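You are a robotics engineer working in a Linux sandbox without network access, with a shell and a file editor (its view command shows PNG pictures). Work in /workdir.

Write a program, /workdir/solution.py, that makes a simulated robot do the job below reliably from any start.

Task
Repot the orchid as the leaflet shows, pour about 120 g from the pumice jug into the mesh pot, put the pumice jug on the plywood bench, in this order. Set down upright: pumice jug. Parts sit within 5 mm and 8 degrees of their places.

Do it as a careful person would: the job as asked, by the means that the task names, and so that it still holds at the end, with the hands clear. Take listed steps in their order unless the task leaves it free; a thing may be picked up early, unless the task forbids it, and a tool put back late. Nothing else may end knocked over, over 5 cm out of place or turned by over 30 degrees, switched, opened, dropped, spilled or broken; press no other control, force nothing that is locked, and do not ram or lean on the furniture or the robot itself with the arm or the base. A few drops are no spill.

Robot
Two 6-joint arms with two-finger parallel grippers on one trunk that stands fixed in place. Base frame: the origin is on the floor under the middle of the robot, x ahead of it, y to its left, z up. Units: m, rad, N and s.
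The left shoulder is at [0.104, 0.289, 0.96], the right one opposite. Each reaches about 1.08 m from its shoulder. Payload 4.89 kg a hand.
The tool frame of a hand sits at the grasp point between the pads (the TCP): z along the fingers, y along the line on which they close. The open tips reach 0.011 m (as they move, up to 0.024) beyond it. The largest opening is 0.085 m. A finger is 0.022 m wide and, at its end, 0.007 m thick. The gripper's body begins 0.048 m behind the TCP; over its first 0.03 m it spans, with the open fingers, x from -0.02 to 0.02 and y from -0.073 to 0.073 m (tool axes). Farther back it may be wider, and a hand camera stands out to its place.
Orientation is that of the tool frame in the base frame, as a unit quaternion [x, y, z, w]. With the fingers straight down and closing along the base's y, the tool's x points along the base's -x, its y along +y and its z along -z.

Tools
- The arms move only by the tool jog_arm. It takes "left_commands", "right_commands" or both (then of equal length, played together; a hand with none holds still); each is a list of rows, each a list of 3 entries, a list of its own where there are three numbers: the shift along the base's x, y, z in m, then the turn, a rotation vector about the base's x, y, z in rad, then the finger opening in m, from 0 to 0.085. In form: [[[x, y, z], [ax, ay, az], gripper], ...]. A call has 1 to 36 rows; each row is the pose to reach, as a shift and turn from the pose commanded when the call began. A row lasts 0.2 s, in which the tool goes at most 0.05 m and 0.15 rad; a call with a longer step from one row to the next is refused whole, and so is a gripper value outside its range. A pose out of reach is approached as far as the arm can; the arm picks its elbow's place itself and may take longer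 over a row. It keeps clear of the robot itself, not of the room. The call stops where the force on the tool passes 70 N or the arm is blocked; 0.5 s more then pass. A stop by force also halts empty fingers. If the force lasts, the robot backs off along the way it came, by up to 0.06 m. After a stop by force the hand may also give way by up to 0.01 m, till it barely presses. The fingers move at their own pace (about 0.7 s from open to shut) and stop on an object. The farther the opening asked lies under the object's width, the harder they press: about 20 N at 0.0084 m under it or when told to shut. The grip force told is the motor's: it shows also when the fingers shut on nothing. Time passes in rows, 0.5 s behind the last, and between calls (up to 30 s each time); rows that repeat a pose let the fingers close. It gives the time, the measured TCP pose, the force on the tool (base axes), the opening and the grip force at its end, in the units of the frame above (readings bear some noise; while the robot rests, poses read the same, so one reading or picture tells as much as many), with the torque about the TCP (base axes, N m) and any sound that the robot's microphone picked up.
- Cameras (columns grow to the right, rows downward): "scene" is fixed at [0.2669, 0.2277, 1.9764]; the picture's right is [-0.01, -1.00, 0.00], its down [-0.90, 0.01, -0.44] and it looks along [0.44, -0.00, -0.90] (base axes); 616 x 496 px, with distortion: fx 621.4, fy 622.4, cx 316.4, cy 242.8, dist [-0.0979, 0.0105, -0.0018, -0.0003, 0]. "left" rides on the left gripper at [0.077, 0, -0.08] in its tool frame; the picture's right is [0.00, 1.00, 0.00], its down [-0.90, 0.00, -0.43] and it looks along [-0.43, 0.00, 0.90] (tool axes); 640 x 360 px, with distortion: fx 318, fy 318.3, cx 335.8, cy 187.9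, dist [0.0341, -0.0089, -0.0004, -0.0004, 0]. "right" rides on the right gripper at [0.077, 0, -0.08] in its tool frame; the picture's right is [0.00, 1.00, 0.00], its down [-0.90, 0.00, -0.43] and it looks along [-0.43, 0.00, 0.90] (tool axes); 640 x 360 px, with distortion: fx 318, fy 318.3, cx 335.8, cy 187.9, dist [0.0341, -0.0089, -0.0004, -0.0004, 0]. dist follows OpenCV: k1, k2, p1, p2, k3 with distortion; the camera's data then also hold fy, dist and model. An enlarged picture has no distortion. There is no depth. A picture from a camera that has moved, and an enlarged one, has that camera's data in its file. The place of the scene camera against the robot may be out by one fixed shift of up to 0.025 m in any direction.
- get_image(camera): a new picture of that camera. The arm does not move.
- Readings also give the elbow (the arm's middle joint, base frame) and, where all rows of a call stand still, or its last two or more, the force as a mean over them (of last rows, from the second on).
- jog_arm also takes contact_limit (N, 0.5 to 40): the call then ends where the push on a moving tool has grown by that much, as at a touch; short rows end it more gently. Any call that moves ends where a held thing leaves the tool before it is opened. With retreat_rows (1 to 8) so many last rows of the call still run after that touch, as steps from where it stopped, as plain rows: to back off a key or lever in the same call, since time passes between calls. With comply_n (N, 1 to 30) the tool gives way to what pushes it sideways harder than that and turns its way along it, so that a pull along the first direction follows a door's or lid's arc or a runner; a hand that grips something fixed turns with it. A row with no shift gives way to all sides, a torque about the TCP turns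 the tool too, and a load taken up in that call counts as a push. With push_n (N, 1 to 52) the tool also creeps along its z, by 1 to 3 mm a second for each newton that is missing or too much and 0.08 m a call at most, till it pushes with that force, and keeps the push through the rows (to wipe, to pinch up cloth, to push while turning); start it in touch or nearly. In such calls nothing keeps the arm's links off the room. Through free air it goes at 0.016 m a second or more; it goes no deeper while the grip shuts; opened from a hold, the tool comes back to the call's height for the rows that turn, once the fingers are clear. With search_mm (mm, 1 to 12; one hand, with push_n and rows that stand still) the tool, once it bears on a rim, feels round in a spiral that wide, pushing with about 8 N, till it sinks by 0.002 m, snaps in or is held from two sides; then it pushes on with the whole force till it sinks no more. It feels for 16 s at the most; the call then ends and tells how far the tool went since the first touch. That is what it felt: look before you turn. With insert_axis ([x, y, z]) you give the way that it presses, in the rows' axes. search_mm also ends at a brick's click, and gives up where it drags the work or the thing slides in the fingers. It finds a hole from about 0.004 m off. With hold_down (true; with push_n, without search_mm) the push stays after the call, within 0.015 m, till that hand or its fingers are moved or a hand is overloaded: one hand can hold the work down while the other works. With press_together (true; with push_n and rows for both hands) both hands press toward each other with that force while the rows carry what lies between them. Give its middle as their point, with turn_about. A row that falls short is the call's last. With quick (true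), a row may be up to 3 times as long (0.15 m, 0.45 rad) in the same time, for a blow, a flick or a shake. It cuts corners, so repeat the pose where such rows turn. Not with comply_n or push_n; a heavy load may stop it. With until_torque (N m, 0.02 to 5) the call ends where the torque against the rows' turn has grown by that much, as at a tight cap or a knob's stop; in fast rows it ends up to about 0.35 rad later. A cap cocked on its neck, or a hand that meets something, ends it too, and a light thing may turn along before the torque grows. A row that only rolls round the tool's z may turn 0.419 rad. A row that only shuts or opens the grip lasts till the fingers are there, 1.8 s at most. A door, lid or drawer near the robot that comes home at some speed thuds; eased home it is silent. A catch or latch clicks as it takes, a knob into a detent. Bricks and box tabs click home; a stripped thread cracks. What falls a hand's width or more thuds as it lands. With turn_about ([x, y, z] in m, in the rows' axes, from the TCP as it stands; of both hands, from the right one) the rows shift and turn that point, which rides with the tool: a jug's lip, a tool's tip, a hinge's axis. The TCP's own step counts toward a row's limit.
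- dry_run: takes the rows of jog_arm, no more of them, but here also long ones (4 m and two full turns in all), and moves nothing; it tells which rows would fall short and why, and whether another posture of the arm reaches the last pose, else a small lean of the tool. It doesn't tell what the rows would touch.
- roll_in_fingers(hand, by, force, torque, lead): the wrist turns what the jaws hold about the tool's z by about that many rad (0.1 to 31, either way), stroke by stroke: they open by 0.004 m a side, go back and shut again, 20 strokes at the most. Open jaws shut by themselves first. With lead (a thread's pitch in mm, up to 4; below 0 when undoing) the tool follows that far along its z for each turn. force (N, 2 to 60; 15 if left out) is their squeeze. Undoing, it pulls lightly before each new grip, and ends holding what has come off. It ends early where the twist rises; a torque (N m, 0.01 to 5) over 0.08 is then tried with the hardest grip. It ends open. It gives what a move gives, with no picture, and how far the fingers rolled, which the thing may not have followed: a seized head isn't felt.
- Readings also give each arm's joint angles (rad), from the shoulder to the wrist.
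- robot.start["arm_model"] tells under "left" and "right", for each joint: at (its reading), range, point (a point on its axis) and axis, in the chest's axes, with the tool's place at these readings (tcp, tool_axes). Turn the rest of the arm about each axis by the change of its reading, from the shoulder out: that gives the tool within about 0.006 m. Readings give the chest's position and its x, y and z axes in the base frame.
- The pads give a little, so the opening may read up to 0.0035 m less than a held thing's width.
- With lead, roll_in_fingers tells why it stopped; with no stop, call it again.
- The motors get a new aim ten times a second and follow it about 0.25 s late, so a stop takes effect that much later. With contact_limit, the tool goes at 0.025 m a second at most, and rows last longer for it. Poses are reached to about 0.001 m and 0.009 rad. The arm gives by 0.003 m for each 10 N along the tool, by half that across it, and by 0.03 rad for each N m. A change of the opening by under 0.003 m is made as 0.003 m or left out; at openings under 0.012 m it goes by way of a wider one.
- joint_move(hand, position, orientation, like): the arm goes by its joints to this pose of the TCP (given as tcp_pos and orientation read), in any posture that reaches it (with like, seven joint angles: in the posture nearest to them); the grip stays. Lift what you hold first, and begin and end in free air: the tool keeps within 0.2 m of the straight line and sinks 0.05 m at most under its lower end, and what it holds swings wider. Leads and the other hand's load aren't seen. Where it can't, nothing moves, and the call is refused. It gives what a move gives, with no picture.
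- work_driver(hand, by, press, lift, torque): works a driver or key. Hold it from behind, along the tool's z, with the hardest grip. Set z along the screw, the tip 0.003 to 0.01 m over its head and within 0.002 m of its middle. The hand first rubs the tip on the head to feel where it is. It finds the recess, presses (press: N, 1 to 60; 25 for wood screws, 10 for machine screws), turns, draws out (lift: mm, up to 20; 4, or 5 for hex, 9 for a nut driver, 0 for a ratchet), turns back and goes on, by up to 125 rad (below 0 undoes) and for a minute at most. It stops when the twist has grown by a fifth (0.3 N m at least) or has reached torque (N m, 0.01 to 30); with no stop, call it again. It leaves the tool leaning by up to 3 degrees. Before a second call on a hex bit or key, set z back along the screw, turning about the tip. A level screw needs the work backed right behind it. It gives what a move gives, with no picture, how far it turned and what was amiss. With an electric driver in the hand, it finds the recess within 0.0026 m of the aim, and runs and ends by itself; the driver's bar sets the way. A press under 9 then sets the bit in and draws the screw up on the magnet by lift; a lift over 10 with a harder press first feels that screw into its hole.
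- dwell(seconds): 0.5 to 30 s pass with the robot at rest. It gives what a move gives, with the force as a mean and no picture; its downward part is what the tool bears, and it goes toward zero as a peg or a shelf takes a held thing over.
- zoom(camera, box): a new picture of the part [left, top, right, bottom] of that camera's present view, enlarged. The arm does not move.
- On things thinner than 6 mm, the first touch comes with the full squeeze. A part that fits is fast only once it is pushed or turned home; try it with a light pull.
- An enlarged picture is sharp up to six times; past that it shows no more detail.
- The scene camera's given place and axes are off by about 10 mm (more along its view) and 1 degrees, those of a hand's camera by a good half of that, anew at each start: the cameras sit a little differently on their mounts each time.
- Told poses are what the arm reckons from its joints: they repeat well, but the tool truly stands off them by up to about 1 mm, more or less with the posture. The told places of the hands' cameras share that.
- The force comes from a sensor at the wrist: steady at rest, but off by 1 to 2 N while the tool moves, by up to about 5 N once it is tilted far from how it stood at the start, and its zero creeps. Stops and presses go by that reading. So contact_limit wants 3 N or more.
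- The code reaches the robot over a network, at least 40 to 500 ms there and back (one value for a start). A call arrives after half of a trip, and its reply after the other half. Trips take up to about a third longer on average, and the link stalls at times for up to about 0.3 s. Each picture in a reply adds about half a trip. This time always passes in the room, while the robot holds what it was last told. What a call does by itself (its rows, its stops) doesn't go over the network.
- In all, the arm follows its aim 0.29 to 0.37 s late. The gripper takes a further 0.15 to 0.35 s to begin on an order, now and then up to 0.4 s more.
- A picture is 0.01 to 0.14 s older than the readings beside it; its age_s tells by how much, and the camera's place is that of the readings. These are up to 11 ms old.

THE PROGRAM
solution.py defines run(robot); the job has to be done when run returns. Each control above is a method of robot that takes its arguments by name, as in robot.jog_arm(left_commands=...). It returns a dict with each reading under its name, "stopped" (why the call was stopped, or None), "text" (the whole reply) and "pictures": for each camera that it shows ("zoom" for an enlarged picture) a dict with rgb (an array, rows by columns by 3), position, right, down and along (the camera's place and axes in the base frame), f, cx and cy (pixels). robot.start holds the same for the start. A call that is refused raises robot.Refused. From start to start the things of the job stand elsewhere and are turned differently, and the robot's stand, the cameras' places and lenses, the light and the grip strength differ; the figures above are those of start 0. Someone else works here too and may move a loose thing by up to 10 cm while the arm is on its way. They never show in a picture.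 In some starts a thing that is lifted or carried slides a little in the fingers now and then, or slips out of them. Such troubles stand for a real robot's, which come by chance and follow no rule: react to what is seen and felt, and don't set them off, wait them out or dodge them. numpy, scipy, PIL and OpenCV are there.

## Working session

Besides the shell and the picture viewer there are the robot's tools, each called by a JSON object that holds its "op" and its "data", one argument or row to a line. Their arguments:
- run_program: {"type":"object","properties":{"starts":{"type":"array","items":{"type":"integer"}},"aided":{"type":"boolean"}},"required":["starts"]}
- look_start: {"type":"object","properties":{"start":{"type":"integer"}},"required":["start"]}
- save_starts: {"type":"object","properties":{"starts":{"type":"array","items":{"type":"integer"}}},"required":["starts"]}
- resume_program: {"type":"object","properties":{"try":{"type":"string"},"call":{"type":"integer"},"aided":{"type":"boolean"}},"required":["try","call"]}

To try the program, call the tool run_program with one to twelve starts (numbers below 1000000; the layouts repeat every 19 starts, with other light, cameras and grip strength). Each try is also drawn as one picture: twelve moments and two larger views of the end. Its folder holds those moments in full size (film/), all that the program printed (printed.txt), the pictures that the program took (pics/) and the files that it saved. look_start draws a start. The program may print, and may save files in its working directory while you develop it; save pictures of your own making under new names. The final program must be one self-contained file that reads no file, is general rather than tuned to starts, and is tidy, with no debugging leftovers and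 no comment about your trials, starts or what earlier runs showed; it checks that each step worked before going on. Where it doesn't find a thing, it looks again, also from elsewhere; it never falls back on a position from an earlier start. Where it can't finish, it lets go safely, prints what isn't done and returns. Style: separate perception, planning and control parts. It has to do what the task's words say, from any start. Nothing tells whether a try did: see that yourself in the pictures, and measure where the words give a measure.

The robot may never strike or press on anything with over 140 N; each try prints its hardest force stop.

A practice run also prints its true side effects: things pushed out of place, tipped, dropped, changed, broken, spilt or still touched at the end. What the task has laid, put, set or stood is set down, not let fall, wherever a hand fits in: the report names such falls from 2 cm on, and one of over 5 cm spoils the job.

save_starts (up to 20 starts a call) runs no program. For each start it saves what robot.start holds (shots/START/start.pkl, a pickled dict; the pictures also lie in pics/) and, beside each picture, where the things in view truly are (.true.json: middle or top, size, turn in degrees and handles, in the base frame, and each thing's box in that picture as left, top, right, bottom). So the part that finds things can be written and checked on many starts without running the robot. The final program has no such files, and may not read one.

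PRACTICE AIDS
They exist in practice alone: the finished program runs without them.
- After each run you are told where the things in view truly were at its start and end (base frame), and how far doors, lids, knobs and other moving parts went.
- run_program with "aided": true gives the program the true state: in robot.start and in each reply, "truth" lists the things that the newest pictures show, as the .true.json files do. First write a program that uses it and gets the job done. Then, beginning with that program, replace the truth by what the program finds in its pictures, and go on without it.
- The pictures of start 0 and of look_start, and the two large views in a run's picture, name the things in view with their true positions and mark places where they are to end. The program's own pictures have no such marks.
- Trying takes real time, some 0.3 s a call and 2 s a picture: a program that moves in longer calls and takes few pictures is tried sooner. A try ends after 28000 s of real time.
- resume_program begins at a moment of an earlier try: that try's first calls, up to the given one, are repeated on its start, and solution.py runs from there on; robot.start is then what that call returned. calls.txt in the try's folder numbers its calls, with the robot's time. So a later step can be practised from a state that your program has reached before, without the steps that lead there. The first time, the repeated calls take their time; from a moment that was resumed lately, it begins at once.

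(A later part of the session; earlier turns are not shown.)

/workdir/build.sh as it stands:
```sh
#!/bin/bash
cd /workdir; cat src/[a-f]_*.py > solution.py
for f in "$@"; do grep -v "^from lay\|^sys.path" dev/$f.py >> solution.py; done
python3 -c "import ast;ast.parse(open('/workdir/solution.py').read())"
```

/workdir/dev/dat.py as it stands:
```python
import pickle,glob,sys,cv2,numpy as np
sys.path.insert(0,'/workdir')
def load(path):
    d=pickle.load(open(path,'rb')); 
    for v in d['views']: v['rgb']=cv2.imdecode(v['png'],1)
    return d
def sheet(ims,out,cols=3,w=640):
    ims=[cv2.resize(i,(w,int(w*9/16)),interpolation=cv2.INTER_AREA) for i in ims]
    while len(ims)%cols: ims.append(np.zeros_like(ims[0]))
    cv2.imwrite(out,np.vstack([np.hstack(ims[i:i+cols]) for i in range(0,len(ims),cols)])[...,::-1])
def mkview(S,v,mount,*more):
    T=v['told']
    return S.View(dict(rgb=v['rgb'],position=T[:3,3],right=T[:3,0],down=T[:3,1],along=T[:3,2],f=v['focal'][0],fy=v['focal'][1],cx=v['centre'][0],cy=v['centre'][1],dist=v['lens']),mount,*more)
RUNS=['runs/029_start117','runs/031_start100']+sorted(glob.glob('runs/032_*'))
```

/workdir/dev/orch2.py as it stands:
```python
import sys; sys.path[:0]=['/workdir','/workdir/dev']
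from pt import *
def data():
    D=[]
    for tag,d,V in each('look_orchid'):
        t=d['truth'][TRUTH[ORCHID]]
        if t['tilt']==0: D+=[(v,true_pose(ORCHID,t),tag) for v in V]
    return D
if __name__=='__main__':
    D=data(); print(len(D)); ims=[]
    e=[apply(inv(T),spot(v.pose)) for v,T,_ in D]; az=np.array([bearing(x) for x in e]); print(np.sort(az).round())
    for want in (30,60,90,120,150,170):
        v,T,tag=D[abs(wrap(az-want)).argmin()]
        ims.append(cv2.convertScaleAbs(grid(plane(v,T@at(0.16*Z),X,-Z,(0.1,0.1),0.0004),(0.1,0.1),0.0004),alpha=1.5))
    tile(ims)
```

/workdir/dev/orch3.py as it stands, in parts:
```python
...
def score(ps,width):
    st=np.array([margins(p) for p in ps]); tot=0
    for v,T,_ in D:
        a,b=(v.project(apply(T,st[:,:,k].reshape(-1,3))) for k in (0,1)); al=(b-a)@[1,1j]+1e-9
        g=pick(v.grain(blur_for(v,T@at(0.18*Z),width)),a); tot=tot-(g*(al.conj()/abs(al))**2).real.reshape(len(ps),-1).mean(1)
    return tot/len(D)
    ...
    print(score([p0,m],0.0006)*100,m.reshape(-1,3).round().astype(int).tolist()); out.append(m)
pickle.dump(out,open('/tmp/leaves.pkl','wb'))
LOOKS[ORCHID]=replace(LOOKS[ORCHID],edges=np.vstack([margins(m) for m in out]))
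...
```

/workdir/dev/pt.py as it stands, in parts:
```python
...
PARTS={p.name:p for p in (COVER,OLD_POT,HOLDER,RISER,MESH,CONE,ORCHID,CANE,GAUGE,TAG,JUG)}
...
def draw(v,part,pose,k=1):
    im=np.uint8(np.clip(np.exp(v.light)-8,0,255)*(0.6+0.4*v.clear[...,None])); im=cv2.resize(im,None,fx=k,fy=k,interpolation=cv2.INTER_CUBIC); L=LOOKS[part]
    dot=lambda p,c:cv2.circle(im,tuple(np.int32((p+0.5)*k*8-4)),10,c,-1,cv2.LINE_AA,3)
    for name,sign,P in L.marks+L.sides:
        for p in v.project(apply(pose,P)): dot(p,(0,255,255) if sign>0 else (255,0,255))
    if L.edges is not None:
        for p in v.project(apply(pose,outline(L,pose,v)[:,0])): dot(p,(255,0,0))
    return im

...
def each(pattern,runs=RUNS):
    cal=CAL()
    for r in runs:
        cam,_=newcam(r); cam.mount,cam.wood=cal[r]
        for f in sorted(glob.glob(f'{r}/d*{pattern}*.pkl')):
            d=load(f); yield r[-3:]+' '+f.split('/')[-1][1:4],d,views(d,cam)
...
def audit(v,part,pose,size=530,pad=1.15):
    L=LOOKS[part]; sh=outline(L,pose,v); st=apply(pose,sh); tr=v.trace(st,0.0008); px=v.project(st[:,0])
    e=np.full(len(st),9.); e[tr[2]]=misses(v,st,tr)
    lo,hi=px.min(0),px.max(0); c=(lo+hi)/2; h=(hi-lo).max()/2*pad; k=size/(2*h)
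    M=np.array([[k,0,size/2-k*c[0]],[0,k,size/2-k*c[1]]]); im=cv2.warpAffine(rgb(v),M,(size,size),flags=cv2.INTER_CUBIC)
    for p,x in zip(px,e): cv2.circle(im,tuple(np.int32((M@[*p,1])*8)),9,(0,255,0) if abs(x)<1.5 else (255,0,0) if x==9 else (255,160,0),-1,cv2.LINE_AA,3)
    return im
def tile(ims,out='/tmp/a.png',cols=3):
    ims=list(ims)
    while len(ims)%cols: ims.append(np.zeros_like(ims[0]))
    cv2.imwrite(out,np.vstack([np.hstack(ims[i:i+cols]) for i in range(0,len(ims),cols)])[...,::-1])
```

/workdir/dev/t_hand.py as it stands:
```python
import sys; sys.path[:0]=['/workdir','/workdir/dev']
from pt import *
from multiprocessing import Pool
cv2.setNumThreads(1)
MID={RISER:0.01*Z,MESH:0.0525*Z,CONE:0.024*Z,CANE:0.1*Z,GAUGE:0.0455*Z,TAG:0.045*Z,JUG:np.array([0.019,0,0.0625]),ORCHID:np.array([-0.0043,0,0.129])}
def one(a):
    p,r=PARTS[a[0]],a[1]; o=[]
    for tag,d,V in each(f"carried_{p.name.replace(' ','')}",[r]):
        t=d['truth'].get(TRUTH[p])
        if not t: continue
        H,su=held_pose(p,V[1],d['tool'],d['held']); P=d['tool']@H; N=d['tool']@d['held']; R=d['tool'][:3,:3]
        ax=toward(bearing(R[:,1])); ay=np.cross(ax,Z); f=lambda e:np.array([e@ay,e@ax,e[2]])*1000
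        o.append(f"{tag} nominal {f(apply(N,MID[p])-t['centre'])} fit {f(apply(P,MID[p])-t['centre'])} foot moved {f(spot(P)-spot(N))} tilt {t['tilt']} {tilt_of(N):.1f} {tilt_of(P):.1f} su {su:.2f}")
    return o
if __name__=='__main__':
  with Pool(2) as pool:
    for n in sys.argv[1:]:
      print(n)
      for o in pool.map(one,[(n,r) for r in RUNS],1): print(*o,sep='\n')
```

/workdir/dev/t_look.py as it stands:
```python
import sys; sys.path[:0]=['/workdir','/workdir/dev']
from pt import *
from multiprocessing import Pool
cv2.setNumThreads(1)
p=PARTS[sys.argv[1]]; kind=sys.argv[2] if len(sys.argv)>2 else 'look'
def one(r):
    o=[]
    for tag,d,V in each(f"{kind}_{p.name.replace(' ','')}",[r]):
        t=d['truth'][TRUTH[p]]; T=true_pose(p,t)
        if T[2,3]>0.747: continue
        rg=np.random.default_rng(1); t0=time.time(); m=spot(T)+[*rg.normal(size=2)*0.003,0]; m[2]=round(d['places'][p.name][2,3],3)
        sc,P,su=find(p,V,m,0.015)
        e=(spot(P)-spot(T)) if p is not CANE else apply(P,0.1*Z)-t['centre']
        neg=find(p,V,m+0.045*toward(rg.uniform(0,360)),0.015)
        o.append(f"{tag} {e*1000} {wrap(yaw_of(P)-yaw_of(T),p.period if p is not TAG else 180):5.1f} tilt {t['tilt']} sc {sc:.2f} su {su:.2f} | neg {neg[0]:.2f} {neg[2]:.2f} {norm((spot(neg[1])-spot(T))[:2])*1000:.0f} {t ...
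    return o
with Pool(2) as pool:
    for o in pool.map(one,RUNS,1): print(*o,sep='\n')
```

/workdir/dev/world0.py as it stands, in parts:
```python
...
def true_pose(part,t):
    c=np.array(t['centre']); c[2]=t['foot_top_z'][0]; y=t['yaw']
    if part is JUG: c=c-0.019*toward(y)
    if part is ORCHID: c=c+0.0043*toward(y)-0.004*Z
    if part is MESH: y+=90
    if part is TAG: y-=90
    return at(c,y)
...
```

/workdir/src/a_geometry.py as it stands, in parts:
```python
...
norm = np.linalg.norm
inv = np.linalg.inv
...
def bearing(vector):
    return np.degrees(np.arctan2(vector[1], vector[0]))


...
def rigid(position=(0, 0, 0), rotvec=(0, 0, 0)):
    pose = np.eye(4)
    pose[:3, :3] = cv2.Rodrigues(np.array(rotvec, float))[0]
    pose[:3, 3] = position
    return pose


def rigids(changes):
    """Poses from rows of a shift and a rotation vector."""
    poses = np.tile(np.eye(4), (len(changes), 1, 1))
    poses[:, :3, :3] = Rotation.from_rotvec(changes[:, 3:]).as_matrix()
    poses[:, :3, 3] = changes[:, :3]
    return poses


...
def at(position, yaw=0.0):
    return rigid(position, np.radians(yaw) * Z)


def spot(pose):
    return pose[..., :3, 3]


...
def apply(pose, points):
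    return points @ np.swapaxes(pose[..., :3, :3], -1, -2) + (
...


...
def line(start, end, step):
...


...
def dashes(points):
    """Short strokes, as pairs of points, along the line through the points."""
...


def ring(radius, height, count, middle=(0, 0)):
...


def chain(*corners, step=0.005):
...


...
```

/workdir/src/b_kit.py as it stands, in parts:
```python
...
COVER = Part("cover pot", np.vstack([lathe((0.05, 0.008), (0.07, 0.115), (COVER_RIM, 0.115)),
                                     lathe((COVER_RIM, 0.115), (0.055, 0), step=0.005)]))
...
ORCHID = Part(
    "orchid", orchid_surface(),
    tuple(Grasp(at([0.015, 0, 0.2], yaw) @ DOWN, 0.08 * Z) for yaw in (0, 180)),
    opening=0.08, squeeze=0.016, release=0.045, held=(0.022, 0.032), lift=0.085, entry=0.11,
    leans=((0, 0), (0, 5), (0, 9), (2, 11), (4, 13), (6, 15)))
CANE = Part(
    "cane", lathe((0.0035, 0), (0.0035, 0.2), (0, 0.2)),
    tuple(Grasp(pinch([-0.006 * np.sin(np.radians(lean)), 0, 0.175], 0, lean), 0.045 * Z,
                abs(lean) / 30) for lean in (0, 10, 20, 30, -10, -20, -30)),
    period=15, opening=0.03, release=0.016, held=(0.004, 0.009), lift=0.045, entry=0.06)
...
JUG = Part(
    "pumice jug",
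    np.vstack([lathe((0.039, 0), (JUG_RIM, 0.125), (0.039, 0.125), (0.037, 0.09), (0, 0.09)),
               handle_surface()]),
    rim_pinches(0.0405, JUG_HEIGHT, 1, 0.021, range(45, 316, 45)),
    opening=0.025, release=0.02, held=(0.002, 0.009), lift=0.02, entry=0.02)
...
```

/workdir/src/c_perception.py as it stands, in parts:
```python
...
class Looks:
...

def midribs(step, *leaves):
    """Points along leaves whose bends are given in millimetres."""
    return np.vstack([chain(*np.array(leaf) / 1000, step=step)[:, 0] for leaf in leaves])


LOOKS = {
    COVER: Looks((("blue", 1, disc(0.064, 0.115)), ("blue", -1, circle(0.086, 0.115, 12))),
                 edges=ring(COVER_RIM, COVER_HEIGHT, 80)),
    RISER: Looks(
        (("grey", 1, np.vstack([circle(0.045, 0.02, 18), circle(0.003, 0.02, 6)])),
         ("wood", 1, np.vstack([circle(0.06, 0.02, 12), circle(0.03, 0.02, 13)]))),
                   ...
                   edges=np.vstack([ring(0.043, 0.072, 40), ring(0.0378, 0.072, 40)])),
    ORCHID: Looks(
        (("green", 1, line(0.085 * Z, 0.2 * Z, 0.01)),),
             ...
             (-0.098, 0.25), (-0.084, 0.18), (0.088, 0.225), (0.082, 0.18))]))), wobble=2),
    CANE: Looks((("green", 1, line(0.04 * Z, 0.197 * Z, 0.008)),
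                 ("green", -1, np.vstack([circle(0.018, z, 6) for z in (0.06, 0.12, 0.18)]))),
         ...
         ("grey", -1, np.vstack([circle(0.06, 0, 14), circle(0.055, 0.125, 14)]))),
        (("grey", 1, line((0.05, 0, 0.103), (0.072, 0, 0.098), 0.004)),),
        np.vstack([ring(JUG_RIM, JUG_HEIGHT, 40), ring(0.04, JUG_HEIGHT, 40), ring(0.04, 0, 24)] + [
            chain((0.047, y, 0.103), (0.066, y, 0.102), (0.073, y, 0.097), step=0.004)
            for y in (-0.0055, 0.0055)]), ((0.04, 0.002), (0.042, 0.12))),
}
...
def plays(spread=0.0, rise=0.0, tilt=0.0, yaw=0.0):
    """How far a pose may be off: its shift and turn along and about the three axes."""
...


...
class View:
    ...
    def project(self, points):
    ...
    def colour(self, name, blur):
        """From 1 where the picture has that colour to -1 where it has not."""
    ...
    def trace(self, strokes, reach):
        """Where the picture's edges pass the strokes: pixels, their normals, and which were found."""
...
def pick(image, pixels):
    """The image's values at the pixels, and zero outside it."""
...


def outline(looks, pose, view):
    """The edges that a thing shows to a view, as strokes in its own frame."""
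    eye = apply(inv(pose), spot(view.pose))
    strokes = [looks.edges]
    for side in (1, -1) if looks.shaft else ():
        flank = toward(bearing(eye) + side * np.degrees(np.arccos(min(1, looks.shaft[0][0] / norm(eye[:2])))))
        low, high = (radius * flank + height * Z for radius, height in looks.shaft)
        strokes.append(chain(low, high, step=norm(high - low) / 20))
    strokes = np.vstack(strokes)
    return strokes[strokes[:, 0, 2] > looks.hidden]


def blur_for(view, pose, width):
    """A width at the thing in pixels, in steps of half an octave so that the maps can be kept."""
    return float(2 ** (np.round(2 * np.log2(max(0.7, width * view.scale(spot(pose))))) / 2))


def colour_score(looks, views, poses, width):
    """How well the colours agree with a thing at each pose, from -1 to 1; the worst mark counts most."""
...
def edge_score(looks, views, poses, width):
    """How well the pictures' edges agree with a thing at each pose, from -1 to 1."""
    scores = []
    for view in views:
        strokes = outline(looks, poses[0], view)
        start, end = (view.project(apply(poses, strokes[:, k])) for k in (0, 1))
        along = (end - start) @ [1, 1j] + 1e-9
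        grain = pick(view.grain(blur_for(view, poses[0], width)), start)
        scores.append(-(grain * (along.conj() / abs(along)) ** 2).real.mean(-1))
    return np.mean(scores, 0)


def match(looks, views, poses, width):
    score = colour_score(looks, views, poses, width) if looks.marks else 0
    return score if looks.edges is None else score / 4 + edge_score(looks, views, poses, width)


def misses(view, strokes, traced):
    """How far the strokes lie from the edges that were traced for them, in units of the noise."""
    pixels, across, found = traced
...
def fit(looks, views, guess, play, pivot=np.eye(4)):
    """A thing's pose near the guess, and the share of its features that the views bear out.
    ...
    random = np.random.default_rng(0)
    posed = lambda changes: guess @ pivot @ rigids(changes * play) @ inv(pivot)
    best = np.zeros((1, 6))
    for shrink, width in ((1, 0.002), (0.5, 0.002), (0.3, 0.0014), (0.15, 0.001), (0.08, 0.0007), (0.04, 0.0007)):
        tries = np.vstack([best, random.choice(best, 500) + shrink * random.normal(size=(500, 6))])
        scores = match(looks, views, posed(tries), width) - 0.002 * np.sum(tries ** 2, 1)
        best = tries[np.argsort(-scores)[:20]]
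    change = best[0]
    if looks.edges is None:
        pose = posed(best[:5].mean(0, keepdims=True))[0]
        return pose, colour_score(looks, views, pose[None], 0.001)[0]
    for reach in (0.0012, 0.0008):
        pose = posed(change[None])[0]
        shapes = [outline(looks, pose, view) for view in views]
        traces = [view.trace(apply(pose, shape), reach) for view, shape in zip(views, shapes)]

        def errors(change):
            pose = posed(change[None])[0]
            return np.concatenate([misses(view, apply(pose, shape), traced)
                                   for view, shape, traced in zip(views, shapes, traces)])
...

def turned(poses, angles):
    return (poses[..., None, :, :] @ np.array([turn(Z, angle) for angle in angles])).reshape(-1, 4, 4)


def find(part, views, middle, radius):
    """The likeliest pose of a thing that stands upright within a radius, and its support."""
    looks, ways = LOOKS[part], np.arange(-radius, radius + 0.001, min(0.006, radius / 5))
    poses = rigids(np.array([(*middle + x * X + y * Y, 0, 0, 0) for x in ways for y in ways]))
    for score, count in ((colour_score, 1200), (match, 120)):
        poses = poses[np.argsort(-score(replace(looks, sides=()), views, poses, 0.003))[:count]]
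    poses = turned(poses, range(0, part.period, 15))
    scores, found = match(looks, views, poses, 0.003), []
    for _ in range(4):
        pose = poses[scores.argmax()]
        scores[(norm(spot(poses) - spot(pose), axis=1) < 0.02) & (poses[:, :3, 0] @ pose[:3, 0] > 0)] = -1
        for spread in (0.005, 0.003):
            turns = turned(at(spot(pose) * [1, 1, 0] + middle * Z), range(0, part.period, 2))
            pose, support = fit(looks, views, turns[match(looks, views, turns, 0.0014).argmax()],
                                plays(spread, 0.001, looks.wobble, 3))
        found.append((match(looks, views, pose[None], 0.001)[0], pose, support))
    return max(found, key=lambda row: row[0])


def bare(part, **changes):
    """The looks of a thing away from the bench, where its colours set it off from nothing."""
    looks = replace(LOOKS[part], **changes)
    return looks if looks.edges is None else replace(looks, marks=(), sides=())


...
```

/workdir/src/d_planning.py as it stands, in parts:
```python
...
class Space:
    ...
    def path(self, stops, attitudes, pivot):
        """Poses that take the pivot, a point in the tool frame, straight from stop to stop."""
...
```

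View /tmp/a.png

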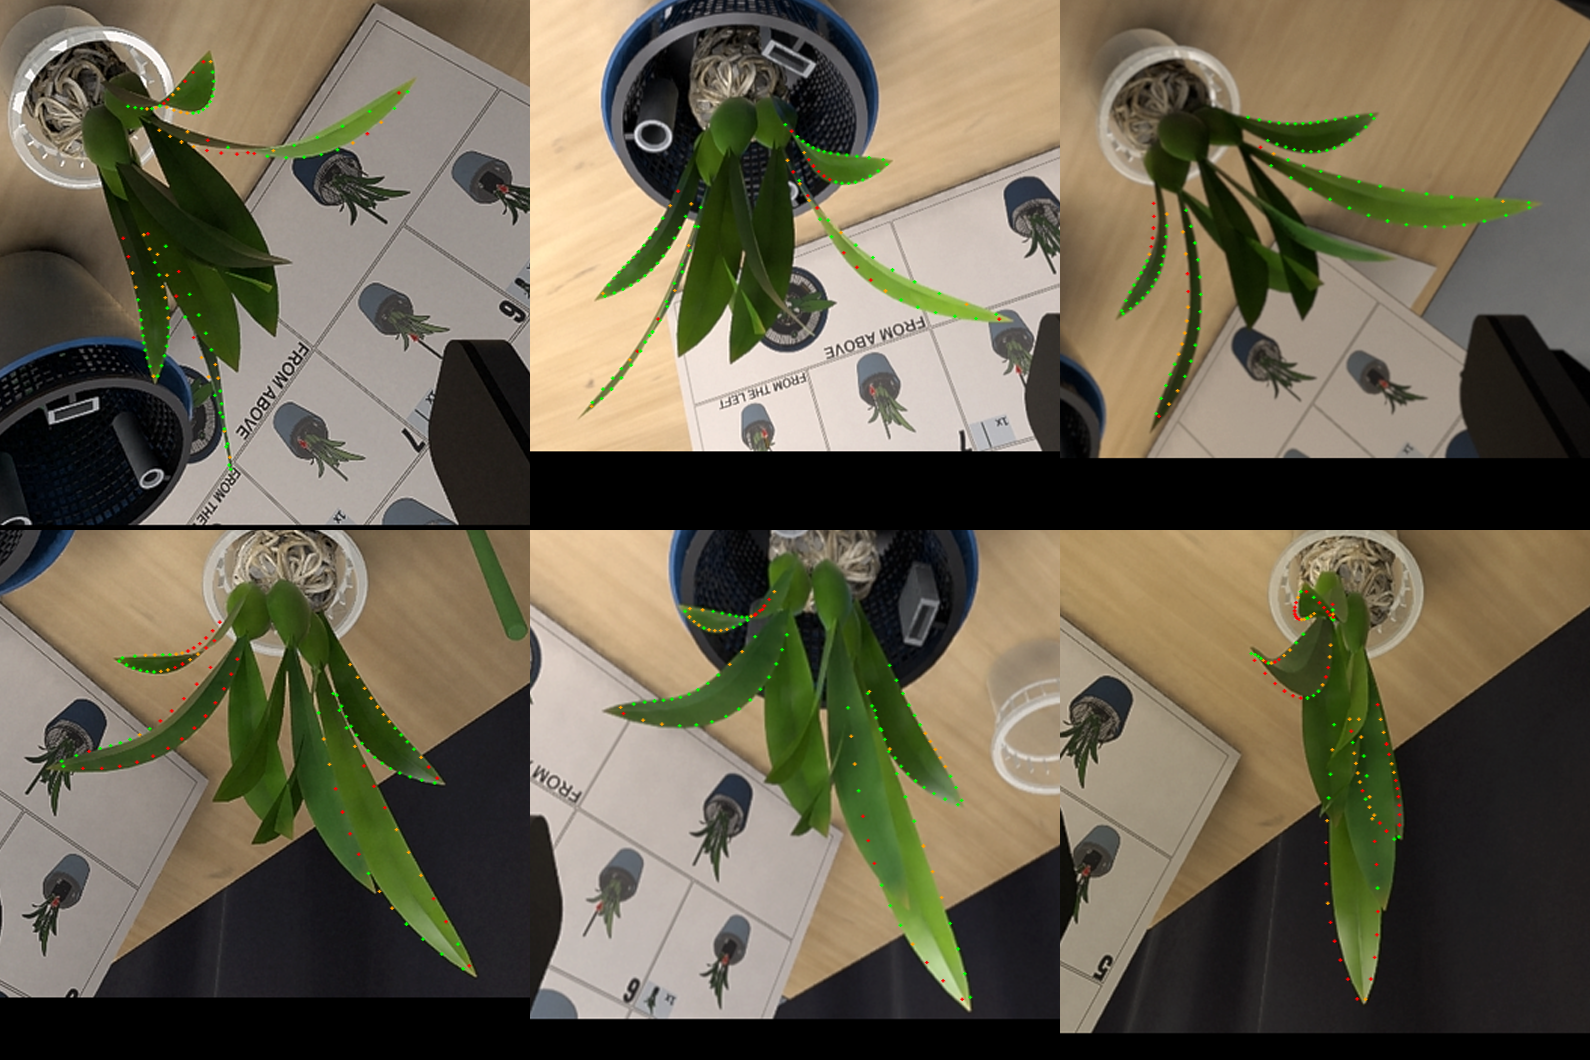

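```bash
cd /workdir; cat > dev/orch4.py <<'E'
import sys; sys.path[:0]=['/workdir','/workdir/dev']
from orch2 import *
from scipy.interpolate import CubicSpline
from scipy.sparse import lil_matrix
D=data(); B=CubicSpline(np.arange(4),np.eye(4))(np.linspace(0.1,3,14))
def margins(p):
    p=np.array(p,float).reshape(-1,3)/1000
    return np.vstack([dashes(B@p[k]) for k in ([0,1,2,3],[0,4,5,6])])
L=np.array(pickle.load(open('/tmp/leaves.pkl','rb'))); tags=sorted({t for _,_,t in D}); x=np.zeros((len(tags),6))
ed=lambda L:np.vstack([margins(m) for m in L]); sig=np.r_[0.0008,0.0008,0.0008,0.001,0.001,0.008]
for reach in (0.003,0.002,0.0015,0.0015,0.001,0.001):
    E=ed(L); P=lambda x:[T@rigid(*(x[tags.index(t)]*sig).reshape(2,3)) for v,T,t in D]
    tr=[v.trace(apply(p,E),reach) for (v,_,_),p in zip(D,P(x))]; L0=L.copy()
    def f(L,x,only=None):
        E=ed(L); e=np.concatenate([misses(v,apply(p,E),t) for (v,_,_),p,t in zip(D,P(x),tr)]); return np.sign(e)*np.sqrt(np.log1p(e**2))
    L=least_squares(lambda z:np.r_[f(z.reshape(L0.shape),x),(z-L0.ravel())/2],L.ravel(),max_nfev=6).x.reshape(L0.shape); E=ed(L)
    for k,tg in enumerate(tags):
        def g(z):
            e=np.concatenate([misses(v,apply(T@rigid(*(z*sig).reshape(2,3)),E),t) for (v,T,u),t in zip(D,tr) if u==tg]); return np.r_[np.sign(e)*np.sqrt(np.log1p(e**2)),z]
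        x[k]=least_squares(g,x[k]).x
    print(reach,np.mean(f(L,x)**2),(x*sig*1000).mean(0),(x*sig*1000).std(0),flush=True)
for m in L: print(tuple(map(tuple,m.reshape(-1,3).round().astype(int).tolist())))
pickle.dump(L,open('/tmp/leaves2.pkl','wb'))
LOOKS[ORCHID]=replace(LOOKS[ORCHID],edges=ed(L.round()))
az=np.array([bearing(apply(inv(T),spot(v.pose))) for v,T,_ in D])
tile([audit(D[k][0],ORCHID,P(x)[k],pad=1.3) for k in [abs(az-w).argmin() for w in (-140,-122,-90,-64,-47,-16)]])
E
python3 dev/orch4.py
```

```text
0.003 0.9452075899811215 [ 0.1 -0.  -0.   0.2 -0.1  0.3] [0.6 0.4 0.6 0.3 0.5 3.5]
0.002 0.7120605143507356 [ 0.1 -0.1 -0.   0.1 -0.   0.4] [0.7 0.4 0.5 0.3 0.5 3.4]
0.0015 0.5585512230109071 [ 0.1 -0.1 -0.   0.   0.   0.4] [0.7 0.4 0.5 0.3 0.5 3.4]
0.0015 0.5424567714043045 [ 0.1 -0.1 -0.   0.   0.   0.4] [0.7 0.4 0.5 0.3 0.5 3.4]
0.001 0.42036834088957575 [ 0.1 -0.1 -0.   0.   0.   0.4] [0.7 0.4 0.5 0.2 0.5 3.3]
0.001 0.4113991035966507 [ 0.1 -0.1 -0.   0.   0.   0.5] [0.7 0.5 0.5 0.2 0.5 3.3]
((-94, 23, 254), (-56, 23, 228), (-36, 19, 194), (-24, 11, 147), (-69, 7, 241), (-45, 0, 206), (-22, 0, 135))
((-73, -5, 187), (-50, 5, 174), (-38, 5, 160), (-32, 5, 140), (-59, -10, 179), (-44, -11, 163), (-29, -10, 129))
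((81, 7, 235), (59, 12, 209), (45, 14, 188), (29, 11, 146), (53, 3, 226), (33, -1, 197), (21, 0, 147))
((73, -6, 186), (58, 2, 177), (44, 6, 162), (32, 7, 133), (51, -10, 177), (43, -7, 163), (34, -4, 134))
```

View /tmp/a.png

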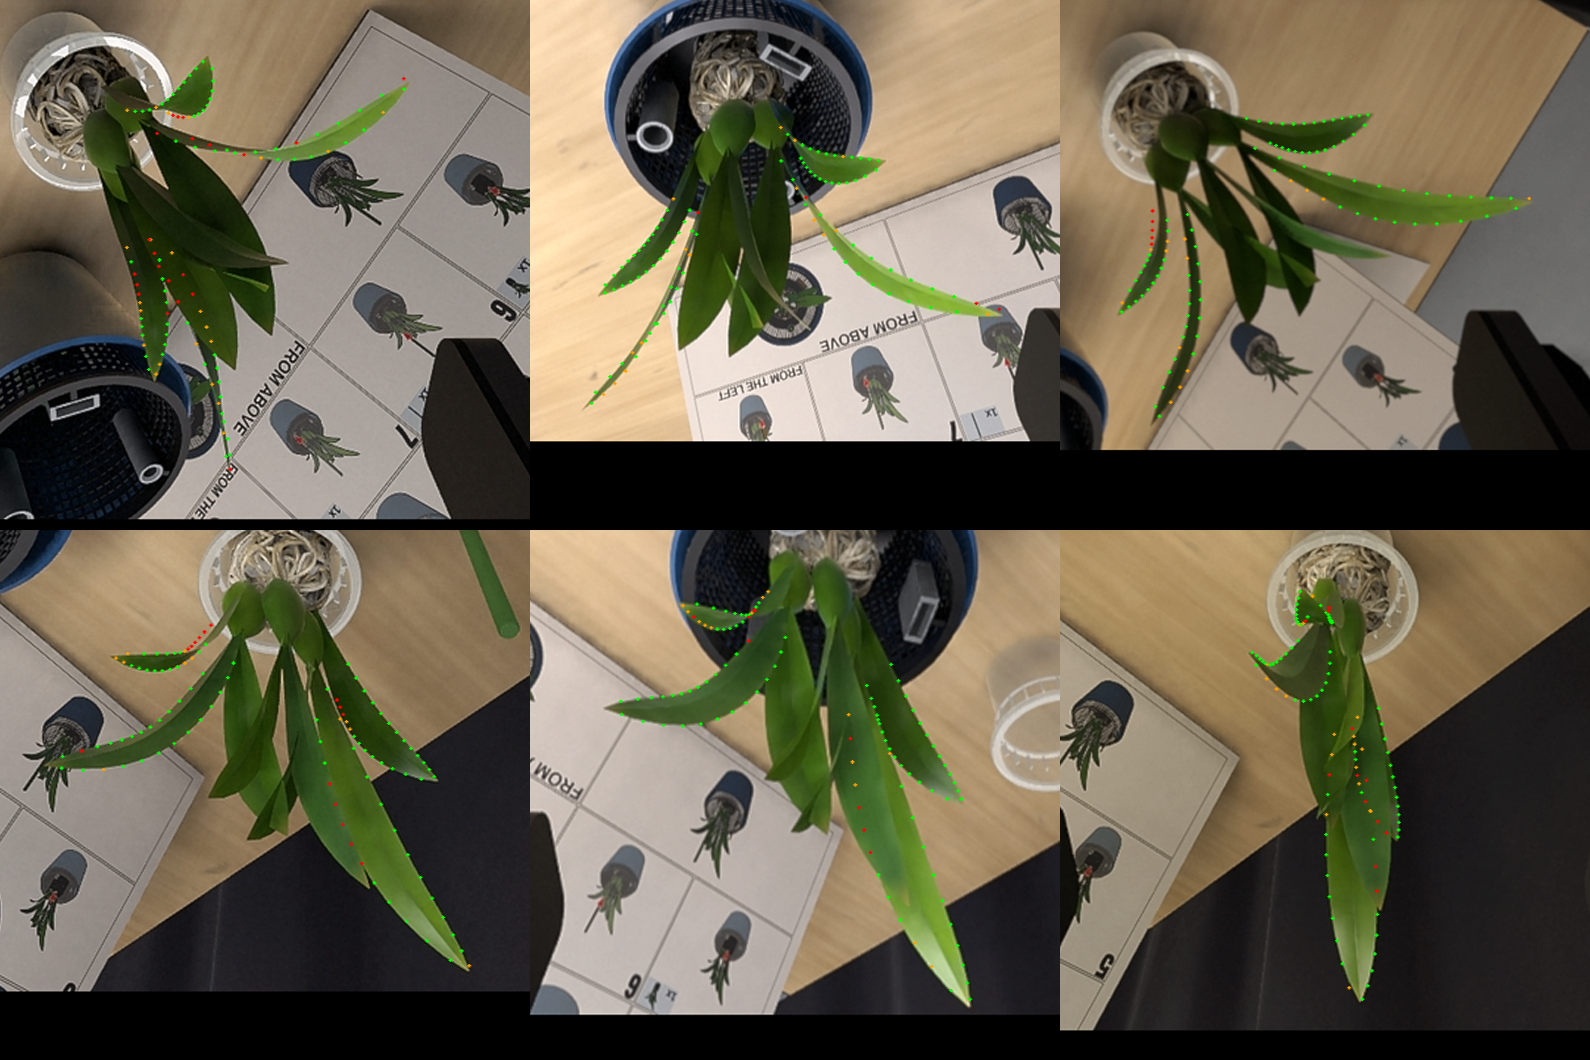

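```bash
cd /workdir; python3 - <<'E'
s=open('src/c_perception.py').read()
a=s.index('def midribs('); b=s.index('LOOKS = {')
s=s[:a]+'''def leaf_margins():
    """Both margins of the orchid's outer leaves, each given by its tip and three bends a side in mm."""
    leaves = np.array([
        ((-94, 23, 254), (-56, 23, 228), (-36, 19, 194), (-24, 11, 147), (-69, 7, 241), (-45, 0, 206), (-22, 0, 135)),
        ((-73, -5, 187), (-50, 5, 174), (-38, 5, 160), (-32, 5, 140), (-59, -10, 179), (-44, -11, 163), (-29, -10, 129)),
        ((81, 7, 235), (59, 12, 209), (45, 14, 188), (29, 11, 146), (53, 3, 226), (33, -1, 197), (21, 0, 147)),
        ((73, -6, 186), (58, 2, 177), (44, 6, 162), (32, 7, 133), (51, -10, 177), (43, -7, 163), (34, -4, 134))])
    curve = np.vander(np.linspace(0.1, 3, 14), 4) @ inv(np.vander(range(4)))
    return curve @ leaves[:, [[0, 1, 2, 3], [0, 4, 5, 6]]] / 1000


'''+s[b:]
a=s.index('    ORCHID: Looks('); b=s.index('    CANE: Looks(')
s=s[:a]+'''    ORCHID: Looks((("green", 1, line(0.085 * Z, 0.2 * Z, 0.01)),),
                  (("green", 1, leaf_margins().mean(1)[:, 2::2].reshape(-1, 3)),),
                  np.vstack([dashes(margin) for leaf in leaf_margins() for margin in leaf]), wobble=2),
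'''+s[b:]
s=s.replace('''    return score if looks.edges is None else score / 4 +''','''    return score / 4 +''')
a=s.index("    if looks.edges is None:\n"); b=s.index("    for reach in (0.0012")
s=s[:a]+s[b:]
s=s.replace('''    looks = replace(LOOKS[part], **changes)
    return looks if looks.edges is None else replace(looks, marks=(), sides=())''','''    return replace(LOOKS[part], marks=(), sides=(), **changes)''')
s=s.replace("-score(replace(looks, sides=()), views","-score(replace(looks, sides=()), views")
open('src/c_perception.py','w').write(s)
E
./build.sh world0; export OMP_NUM_THREADS=1; python3 dev/t_look.py orchid;  python3 dev/t_hand.py orchid | cut -c1-150
cat > /tmp/s.py <<'E'
import sys; sys.path[:0]=['/workdir','/workdir/dev']
from pt import *
ims=[]
for r in ('runs/032_start104','runs/032_start102','runs/032_start109'):
    tag,d,V=list(each('look_pumicejug',[r]))[0]
    P=true_pose(JUG,d['truth']['pumice jug']); P=fit(LOOKS[JUG],V,P,plays(0.002,0.001,0,3))[0]; ims.append(audit(V[0],JUG,P,pad=1.5))
    ims.append(cv2.resize(np.uint8(127+127*V[0].colour('grey',1.0))[...,None].repeat(3,2),(530,530)))
    T=turned(P,range(0,360,15)); print((colour_score(LOOKS[JUG],V,T,0.0014)*100).round(),(edge_score(LOOKS[JUG],V,T,0.0014)*100).round(),sep='\n')
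tile(ims[::2]+ims[1::2])
E
python3 /tmp/s.py
```

```text
117 023 [1.3 0.4 0.4]  -0.1 tilt 0 sc 0.75 su 0.68 | neg 0.40 0.33 14 3.2s
100 021 [ 0.2  2.8 -0.2]   0.3 tilt 0 sc 0.73 su 0.69 | neg 0.31 0.40 28 3.1s
101 023 [-0.4 -0.7  0.5]   0.1 tilt 0 sc 0.70 su 0.68 | neg 0.63 0.50 8 3.1s
101 027 [ 0.8 -0.3  2.5]   0.7 tilt 0 sc 0.77 su 0.58 | neg 0.67 0.52 5 3.0s
102 021 [-0.   0.2  0.8]   0.3 tilt 0 sc 0.78 su 0.71 | neg 0.73 0.66 3 3.0s
103 021 [0.2 2.2 0.2]   0.1 tilt 0 sc 0.75 su 0.69 | neg 0.32 0.27 20 2.9s
104 021 [-0.4  1.2  0.4]   0.2 tilt 0 sc 0.83 su 0.80 | neg 0.30 0.36 17 3.0s
105 021 [ 1.4  0.5 -0.2]   0.0 tilt 0 sc 0.77 su 0.68 | neg 0.48 0.36 17 3.0s
106 021 [ 0.5 -0.7  0. ]  -0.3 tilt 0 sc 0.75 su 0.75 | neg 0.71 0.69 3 3.0s
106 025 [-4.   2.1 -8.9]   1.7 tilt 0 sc 0.55 su 0.41 | neg 0.40 0.34 21 2.9s
108 021 [0.1 1.  0.5]   0.3 tilt 0 sc 0.72 su 0.70 | neg 0.33 0.37 25 3.1s
109 021 [ 0.2 -1.5 -0.4]  -0.1 tilt 0 sc 0.74 su 0.70 | neg 0.32 0.33 13 2.9s
110 021 [0.2 1.4 0.4]   0.7 tilt 0 sc 0.87 su 0.80 | neg 0.33 0.36 16 3.0s
111 023 [-1.9  0.  -0.4]   0.4 tilt 0 sc 0.79 su 0.75 | neg 0.55 0.45 11 3.0s
114 026 [-1.3  1.1 -0.9]   0.1 tilt 0 sc 0.80 su 0.83 | neg 0.31 0.31 19 3.0s
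orchid
117 026 nominal [-0.2  0.7 -0.8] fit [-1.7  1.2 -1.8] foot moved [-4.2  1.  -1.1] tilt 0 0.3 1.3 su 0.64
100 025 nominal [0.6 1.  0. ] fit [-2.4  1.5 -2.6] foot moved [-6.4  1.1 -2.7] tilt 0 0.2 1.6 su 0.64
101 031 nominal [0.5 0.4 0.5] fit [ 0.4  1.6 -1.3] foot moved [-1.7  2.7 -1.7] tilt 5 5.1 5.6 su 0.63
102 025 nominal [ 0.9  0.2 -0.5] fit [-0.9  0.1 -0.4] foot moved [-4.1  0.8  0.1] tilt 0 0.5 0.7 su 0.62
103 025 nominal [ 0.1  0.5 -0.2] fit [-1.3  1.  -0.2] foot moved [-2.8  1.8 -0.1] tilt 1 0.3 0.8 su 0.68
104 025 nominal [-0.3  0.9  0.1] fit [-2.1  0.9  1.1] foot moved [-3.1  1.4  1. ] tilt 0 0.1 0.8 su 0.72
105 025 nominal [-0.6  0.   0.7] fit [-0.6 -0.5 -1.9] foot moved [-1.7 -0.6 -2.6] tilt 0 0.4 1.0 su 0.60
106 029 nominal [0.6 0.4 0. ] fit [0.6 0.6 0.5] foot moved [1.  0.9 0.5] tilt 0 0.3 0.3 su 0.70
108 025 nominal [-0.6  0.9 -0.2] fit [-2.1 -1.6 -4. ] foot moved [-5.2 -4.3 -3.9] tilt 0 0.3 2.0 su 0.58
109 025 nominal [ 0.1  0.3 -0.1] fit [-0.6  0.3 -1.2] foot moved [-1.9  0.1 -1.1] tilt 0 0.3 0.5 su 0.66
110 025 nominal [0.1 0.9 0.4] fit [-0.6 -0.3  0.1] foot moved [-1.3 -1.3 -0.2] tilt 0 0.2 0.5 su 0.70
111 027 nominal [-1.7  0.2 -0.1] fit [-2.   0.4 -2.3] foot moved [-1.3  1.  -2.2] tilt 1 0.1 0.4 su 0.59
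114 030 nominal [-0.6  0.3  0. ] fit [-1.5 -0.1 -1.6] foot moved [-1.6 -0.  -1.6] tilt 5 5.0 5.1 su 0.63
[ 32. -20. -28. -25. -35. -35. -34. -36. -33. -18.  -4.   6.  11.  20.  13.   3.  -6. -15. -26. -35. -35. -36. -36. -30.]
[37. 33. 26. 24. 22. 22. 20. 26. 27. 28. 27. 24. 21. 23. 27. 26. 28. 23. 25. 22. 20. 22. 28. 33.]
[ 40. -36. -35. -35. -26. -12.  -6.  12.  21.  11.  -1.  -9. -12. -26. -35. -34. -36. -34. -37. -10.  -5. -21. -22.  18.]
[37. 35. 30. 25. 20. 23. 22. 25. 25. 25. 27. 24. 24. 23. 29. 29. 29. 26. 22. 17. 18. 23. 27. 32.]
[ 31. -22. -16. -34. -21. -16. -12. -12. -35. -35. -35. -36. -33. -26. -15.  -7.  -2.  -1.  -1.  -1.  -9. -17. -26. -37.]
[37. 33. 32. 21. 20. 21. 24. 27. 29. 27. 28. 25. 19. 22. 29. 29. 28. 26. 20. 19. 20. 20. 28. 34.]
```

View /tmp/a.png

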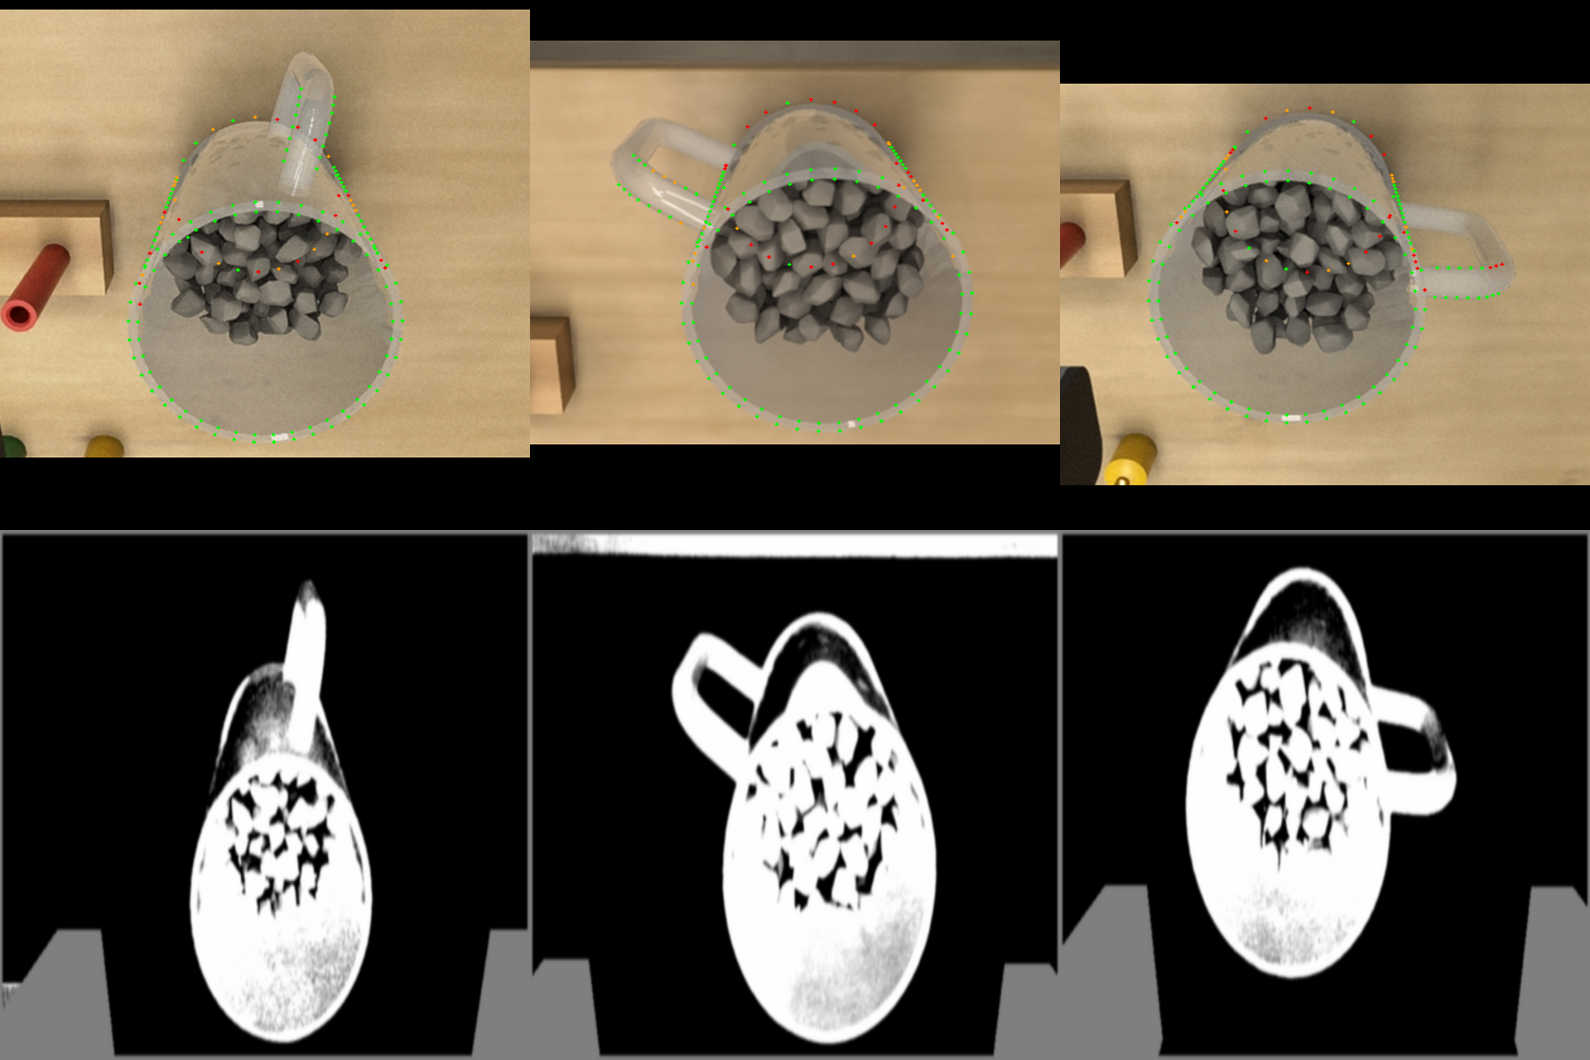

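```bash
cd /workdir; python3 - <<'E'
s=open('src/c_perception.py').read()
s=s.replace('''        (("grey", 1, line((0.05, 0, 0.103), (0.072, 0, 0.098), 0.004)),),
''','''        (("grey", 1, line((0.05, 0, 0.103), (0.072, 0, 0.098), 0.004)),
         ("grey", -1, np.array([(0.07, -0.02, 0.1), (0.07, 0.02, 0.1), (0.088, -0.012, 0.1), (0.088, 0.012, 0.1)]))),
''').replace("ring(0.04, 0, 24)]","ring(0.039, 0, 24)]").replace("((0.04, 0.002), (0.042, 0.12))","((0.039, 0.002), (0.0425, 0.12))")
a=s.index('def outline('); b=s.index('def blur_for')
s=s[:a]+'''def outline(looks, poses, view):
    """The edges that a thing at each of the poses shows to a view, as strokes in the base frame."""
    shapes = [(poses, looks.edges)]
    if looks.shaft:
        low, high = (radius * X + height * Z for radius, height in looks.shaft)
        x, y, _ = apply(inv(poses), spot(view.pose))[:, 0].T
        for side in (1, -1):
            flank = np.arctan2(y, x) + side * np.arccos(np.minimum(1, low[0] / np.hypot(x, y)))
            shapes.append((poses @ rigids(np.outer(flank, np.r_[0, 0, 0, Z])), chain(low, high, step=norm(high - low) / 20)))
    return np.hstack([apply(frames[:, None], strokes[strokes[:, 0, 2] > looks.hidden]) for frames, strokes in shapes])


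'''+s[b:]
s=s.replace('''        strokes = outline(looks, poses[0], view)
        start, end = (view.project(apply(poses, strokes[:, k])) for k in (0, 1))
''','''        start, end = np.moveaxis(view.project(outline(looks, poses, view)), 2, 0)
''')
a=s.index("    for reach in (0.0012"); b=s.index("def turned(")
s=s[:a]+'''    strokes = lambda change: [outline(looks, posed(change[None]), view)[0] for view in views]
    errors = lambda change: np.concatenate(list(map(misses, views, strokes(change), traces)))

    def costs(change):
        error = errors(change)
        return np.r_[np.sign(error) * np.sqrt(np.log1p(error ** 2) * 30 / max(len(error), 1)), change]

    for reach in (0.0012, 0.0008):
        traces = [view.trace(shape, reach) for view, shape in zip(views, strokes(change))]
        change = least_squares(costs, change, xtol=1e-3, ftol=1e-3).x
    shown = sum(pick(view.clear, view.project(shape[:, 0])).sum() for view, shape in zip(views, strokes(change)))
    return posed(change[None])[0], np.sum(abs(errors(change)) < 1.5) / max(shown, 20)


'''+s[b:]
s+='''

def survey_bench(views, height, places):
    """The bench's front edge, left edge and top, and points on whatever else may stand on it."""
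    xs, ys, zs = np.arange(0.3, 1.3, 0.012), np.arange(-0.5, 0.8, 0.012), height + np.arange(0, 0.26, 0.012)
    cells = np.stack(np.meshgrid(xs, ys, zs, indexing="ij"), -1)
    wood, explained = np.zeros((2, *cells.shape[:3]), bool)
    for view in views:
        pixels, depth = view.project(cells), np.zeros(view.size[::-1], np.float32)
        for part, pose in places.items():
            points = apply(pose, part.surface)
            shape = cv2.fillConvexPoly(0 * depth, cv2.convexHull(np.int32(view.project(points))), float(points[:, 2].min()))
            depth = np.maximum(depth, cv2.dilate(shape, np.ones((9, 9))))
        wood |= pick(view.colour("wood", 1.0), pixels) > 0.3
        explained |= pick(depth, pixels) > 0.1
    top = cv2.morphologyEx(np.uint8(wood[..., 0]), cv2.MORPH_OPEN, np.ones((3, 3))) > 0
    front = np.percentile(xs[top.argmax(0)][top.any(0)], 30)
    left = np.percentile(ys[::-1][top[:, ::-1].argmax(1)][top.any(1)], 70)
    solid = np.logical_and.accumulate(~wood & ~explained, axis=2)
    solid &= (cells[..., 0] > front + 0.02) & (cells[..., 1] < left - 0.02)
    return np.array([front, left, height]), cells[solid]
'''
open('src/c_perception.py','w').write(s)
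s=open('dev/pt.py').read()
s=s.replace("v.project(apply(pose,outline(L,pose,v)[:,0]))","v.project(outline(L,pose[None],v)[0][:,0])").replace("sh=outline(L,pose,v); st=apply(pose,sh);","st=outline(L,pose[None],v)[0];")
open('dev/pt.py','w').write(s)
E
./build.sh world0; export OMP_NUM_THREADS=1; python3 dev/t_look.py "pumice jug" | awk '{print}' | cut -c1-70 | head -12
cat > dev/t_bench.py <<'E'
import sys; sys.path[:0]=['/workdir','/workdir/dev']
from pt import *
ims=[]
for tag,d,V in list(each('survey'))[1:]:
    W={PARTS[n]:P for n,P in d['places'].items()}; t=time.time(); b,c=survey_bench(V,0.74,W); C=spot(W[COVER])
    print(tag,(b-C)*1000,len(c),round(time.time()-t,1))
    im=np.zeros((85,110,3),np.uint8); ij=lambda p:(np.round((1.3-p[:,0])/0.012).astype(int).clip(0,84),np.round((0.8-p[:,1])/0.012).astype(int).clip(0,109))
    for p,P in W.items(): im[ij(apply(P,p.surface))]=(0,120,0)
    H=np.zeros((85,110)); np.maximum.at(H,ij(c),c[:,2]-0.73); col=cv2.applyColorMap(np.uint8(H/0.27*255),cv2.COLORMAP_JET)[...,::-1]; im[H>0]=col[H>0]
    ims.append(cv2.copyMakeBorder(cv2.resize(im,None,fx=3.5,fy=3.5,interpolation=0),2,2,2,2,cv2.BORDER_CONSTANT,value=(255,255,255)))
tile(ims,cols=4)
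E
python3 dev/t_bench.py
```

```text
117 043 [0.2 0.3 1.3] -24.1 tilt 0 sc 0.38 su 0.72 | neg 0.12 0.28 33 
117 047 [0.  0.3 0.9]   0.1 tilt 0 sc 0.48 su 0.86 | neg 0.08 0.17 60 
100 045 [0.  0.9 0.3]   0.6 tilt 0 sc 0.49 su 0.79 | neg 0.13 0.24 59 
100 050 [-0.9  1.6  0.4]  -0.1 tilt 0 sc 0.47 su 0.86 | neg 0.17 0.37 
101 051 [ 0.2 -0.7  0.4]   0.1 tilt 0 sc 0.48 su 0.84 | neg 0.11 0.27 
102 045 [ 0.4 -0.   1.2]   0.1 tilt 0 sc 0.51 su 0.77 | neg 0.14 0.35 
102 050 [-0.1 -0.   1.4]  -0.7 tilt 0 sc 0.47 su 0.82 | neg 0.09 0.21 
103 045 [0.4 1.  1.3]   0.2 tilt 0 sc 0.51 su 0.83 | neg 0.19 0.21 55 
103 050 [-0.4  1.4  1.2]  -0.1 tilt 0 sc 0.46 su 0.82 | neg 0.43 0.75 
104 045 [-0.1  0.7  0.7]  -0.4 tilt 0 sc 0.49 su 0.86 | neg 0.49 0.87 
104 050 [0.2 0.6 0.9]  -0.2 tilt 0 sc 0.47 su 0.86 | neg 0.23 0.34 8 3
105 045 [ 0.5 -0.2  0.5]  -0.9 tilt 0 sc 0.47 su 0.82 | neg 0.13 0.20 
100 001 [-264.  371.    0.] 38566 0.2
101 001 [-268.  371.    0.] 30288 0.2
102 001 [-260.   381.8    0. ] 49946 0.2
103 001 [-260.  381.    0.] 54094 0.2
104 001 [-260.  371.    0.] 49542 0.2
105 001 [-264.  381.    0.] 42964 0.2
106 001 [-264.  371.    0.] 38631 0.2
108 001 [-264.  383.    0.] 34873 0.1
109 001 [-266.  381.    0.] 33445 0.1
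110 001 [-266.  379.    0.] 39107 0.1
111 001 [-262.  371.    0.] 44456 0.1
114 001 [-268.  367.    0.] 29501 0.1
```

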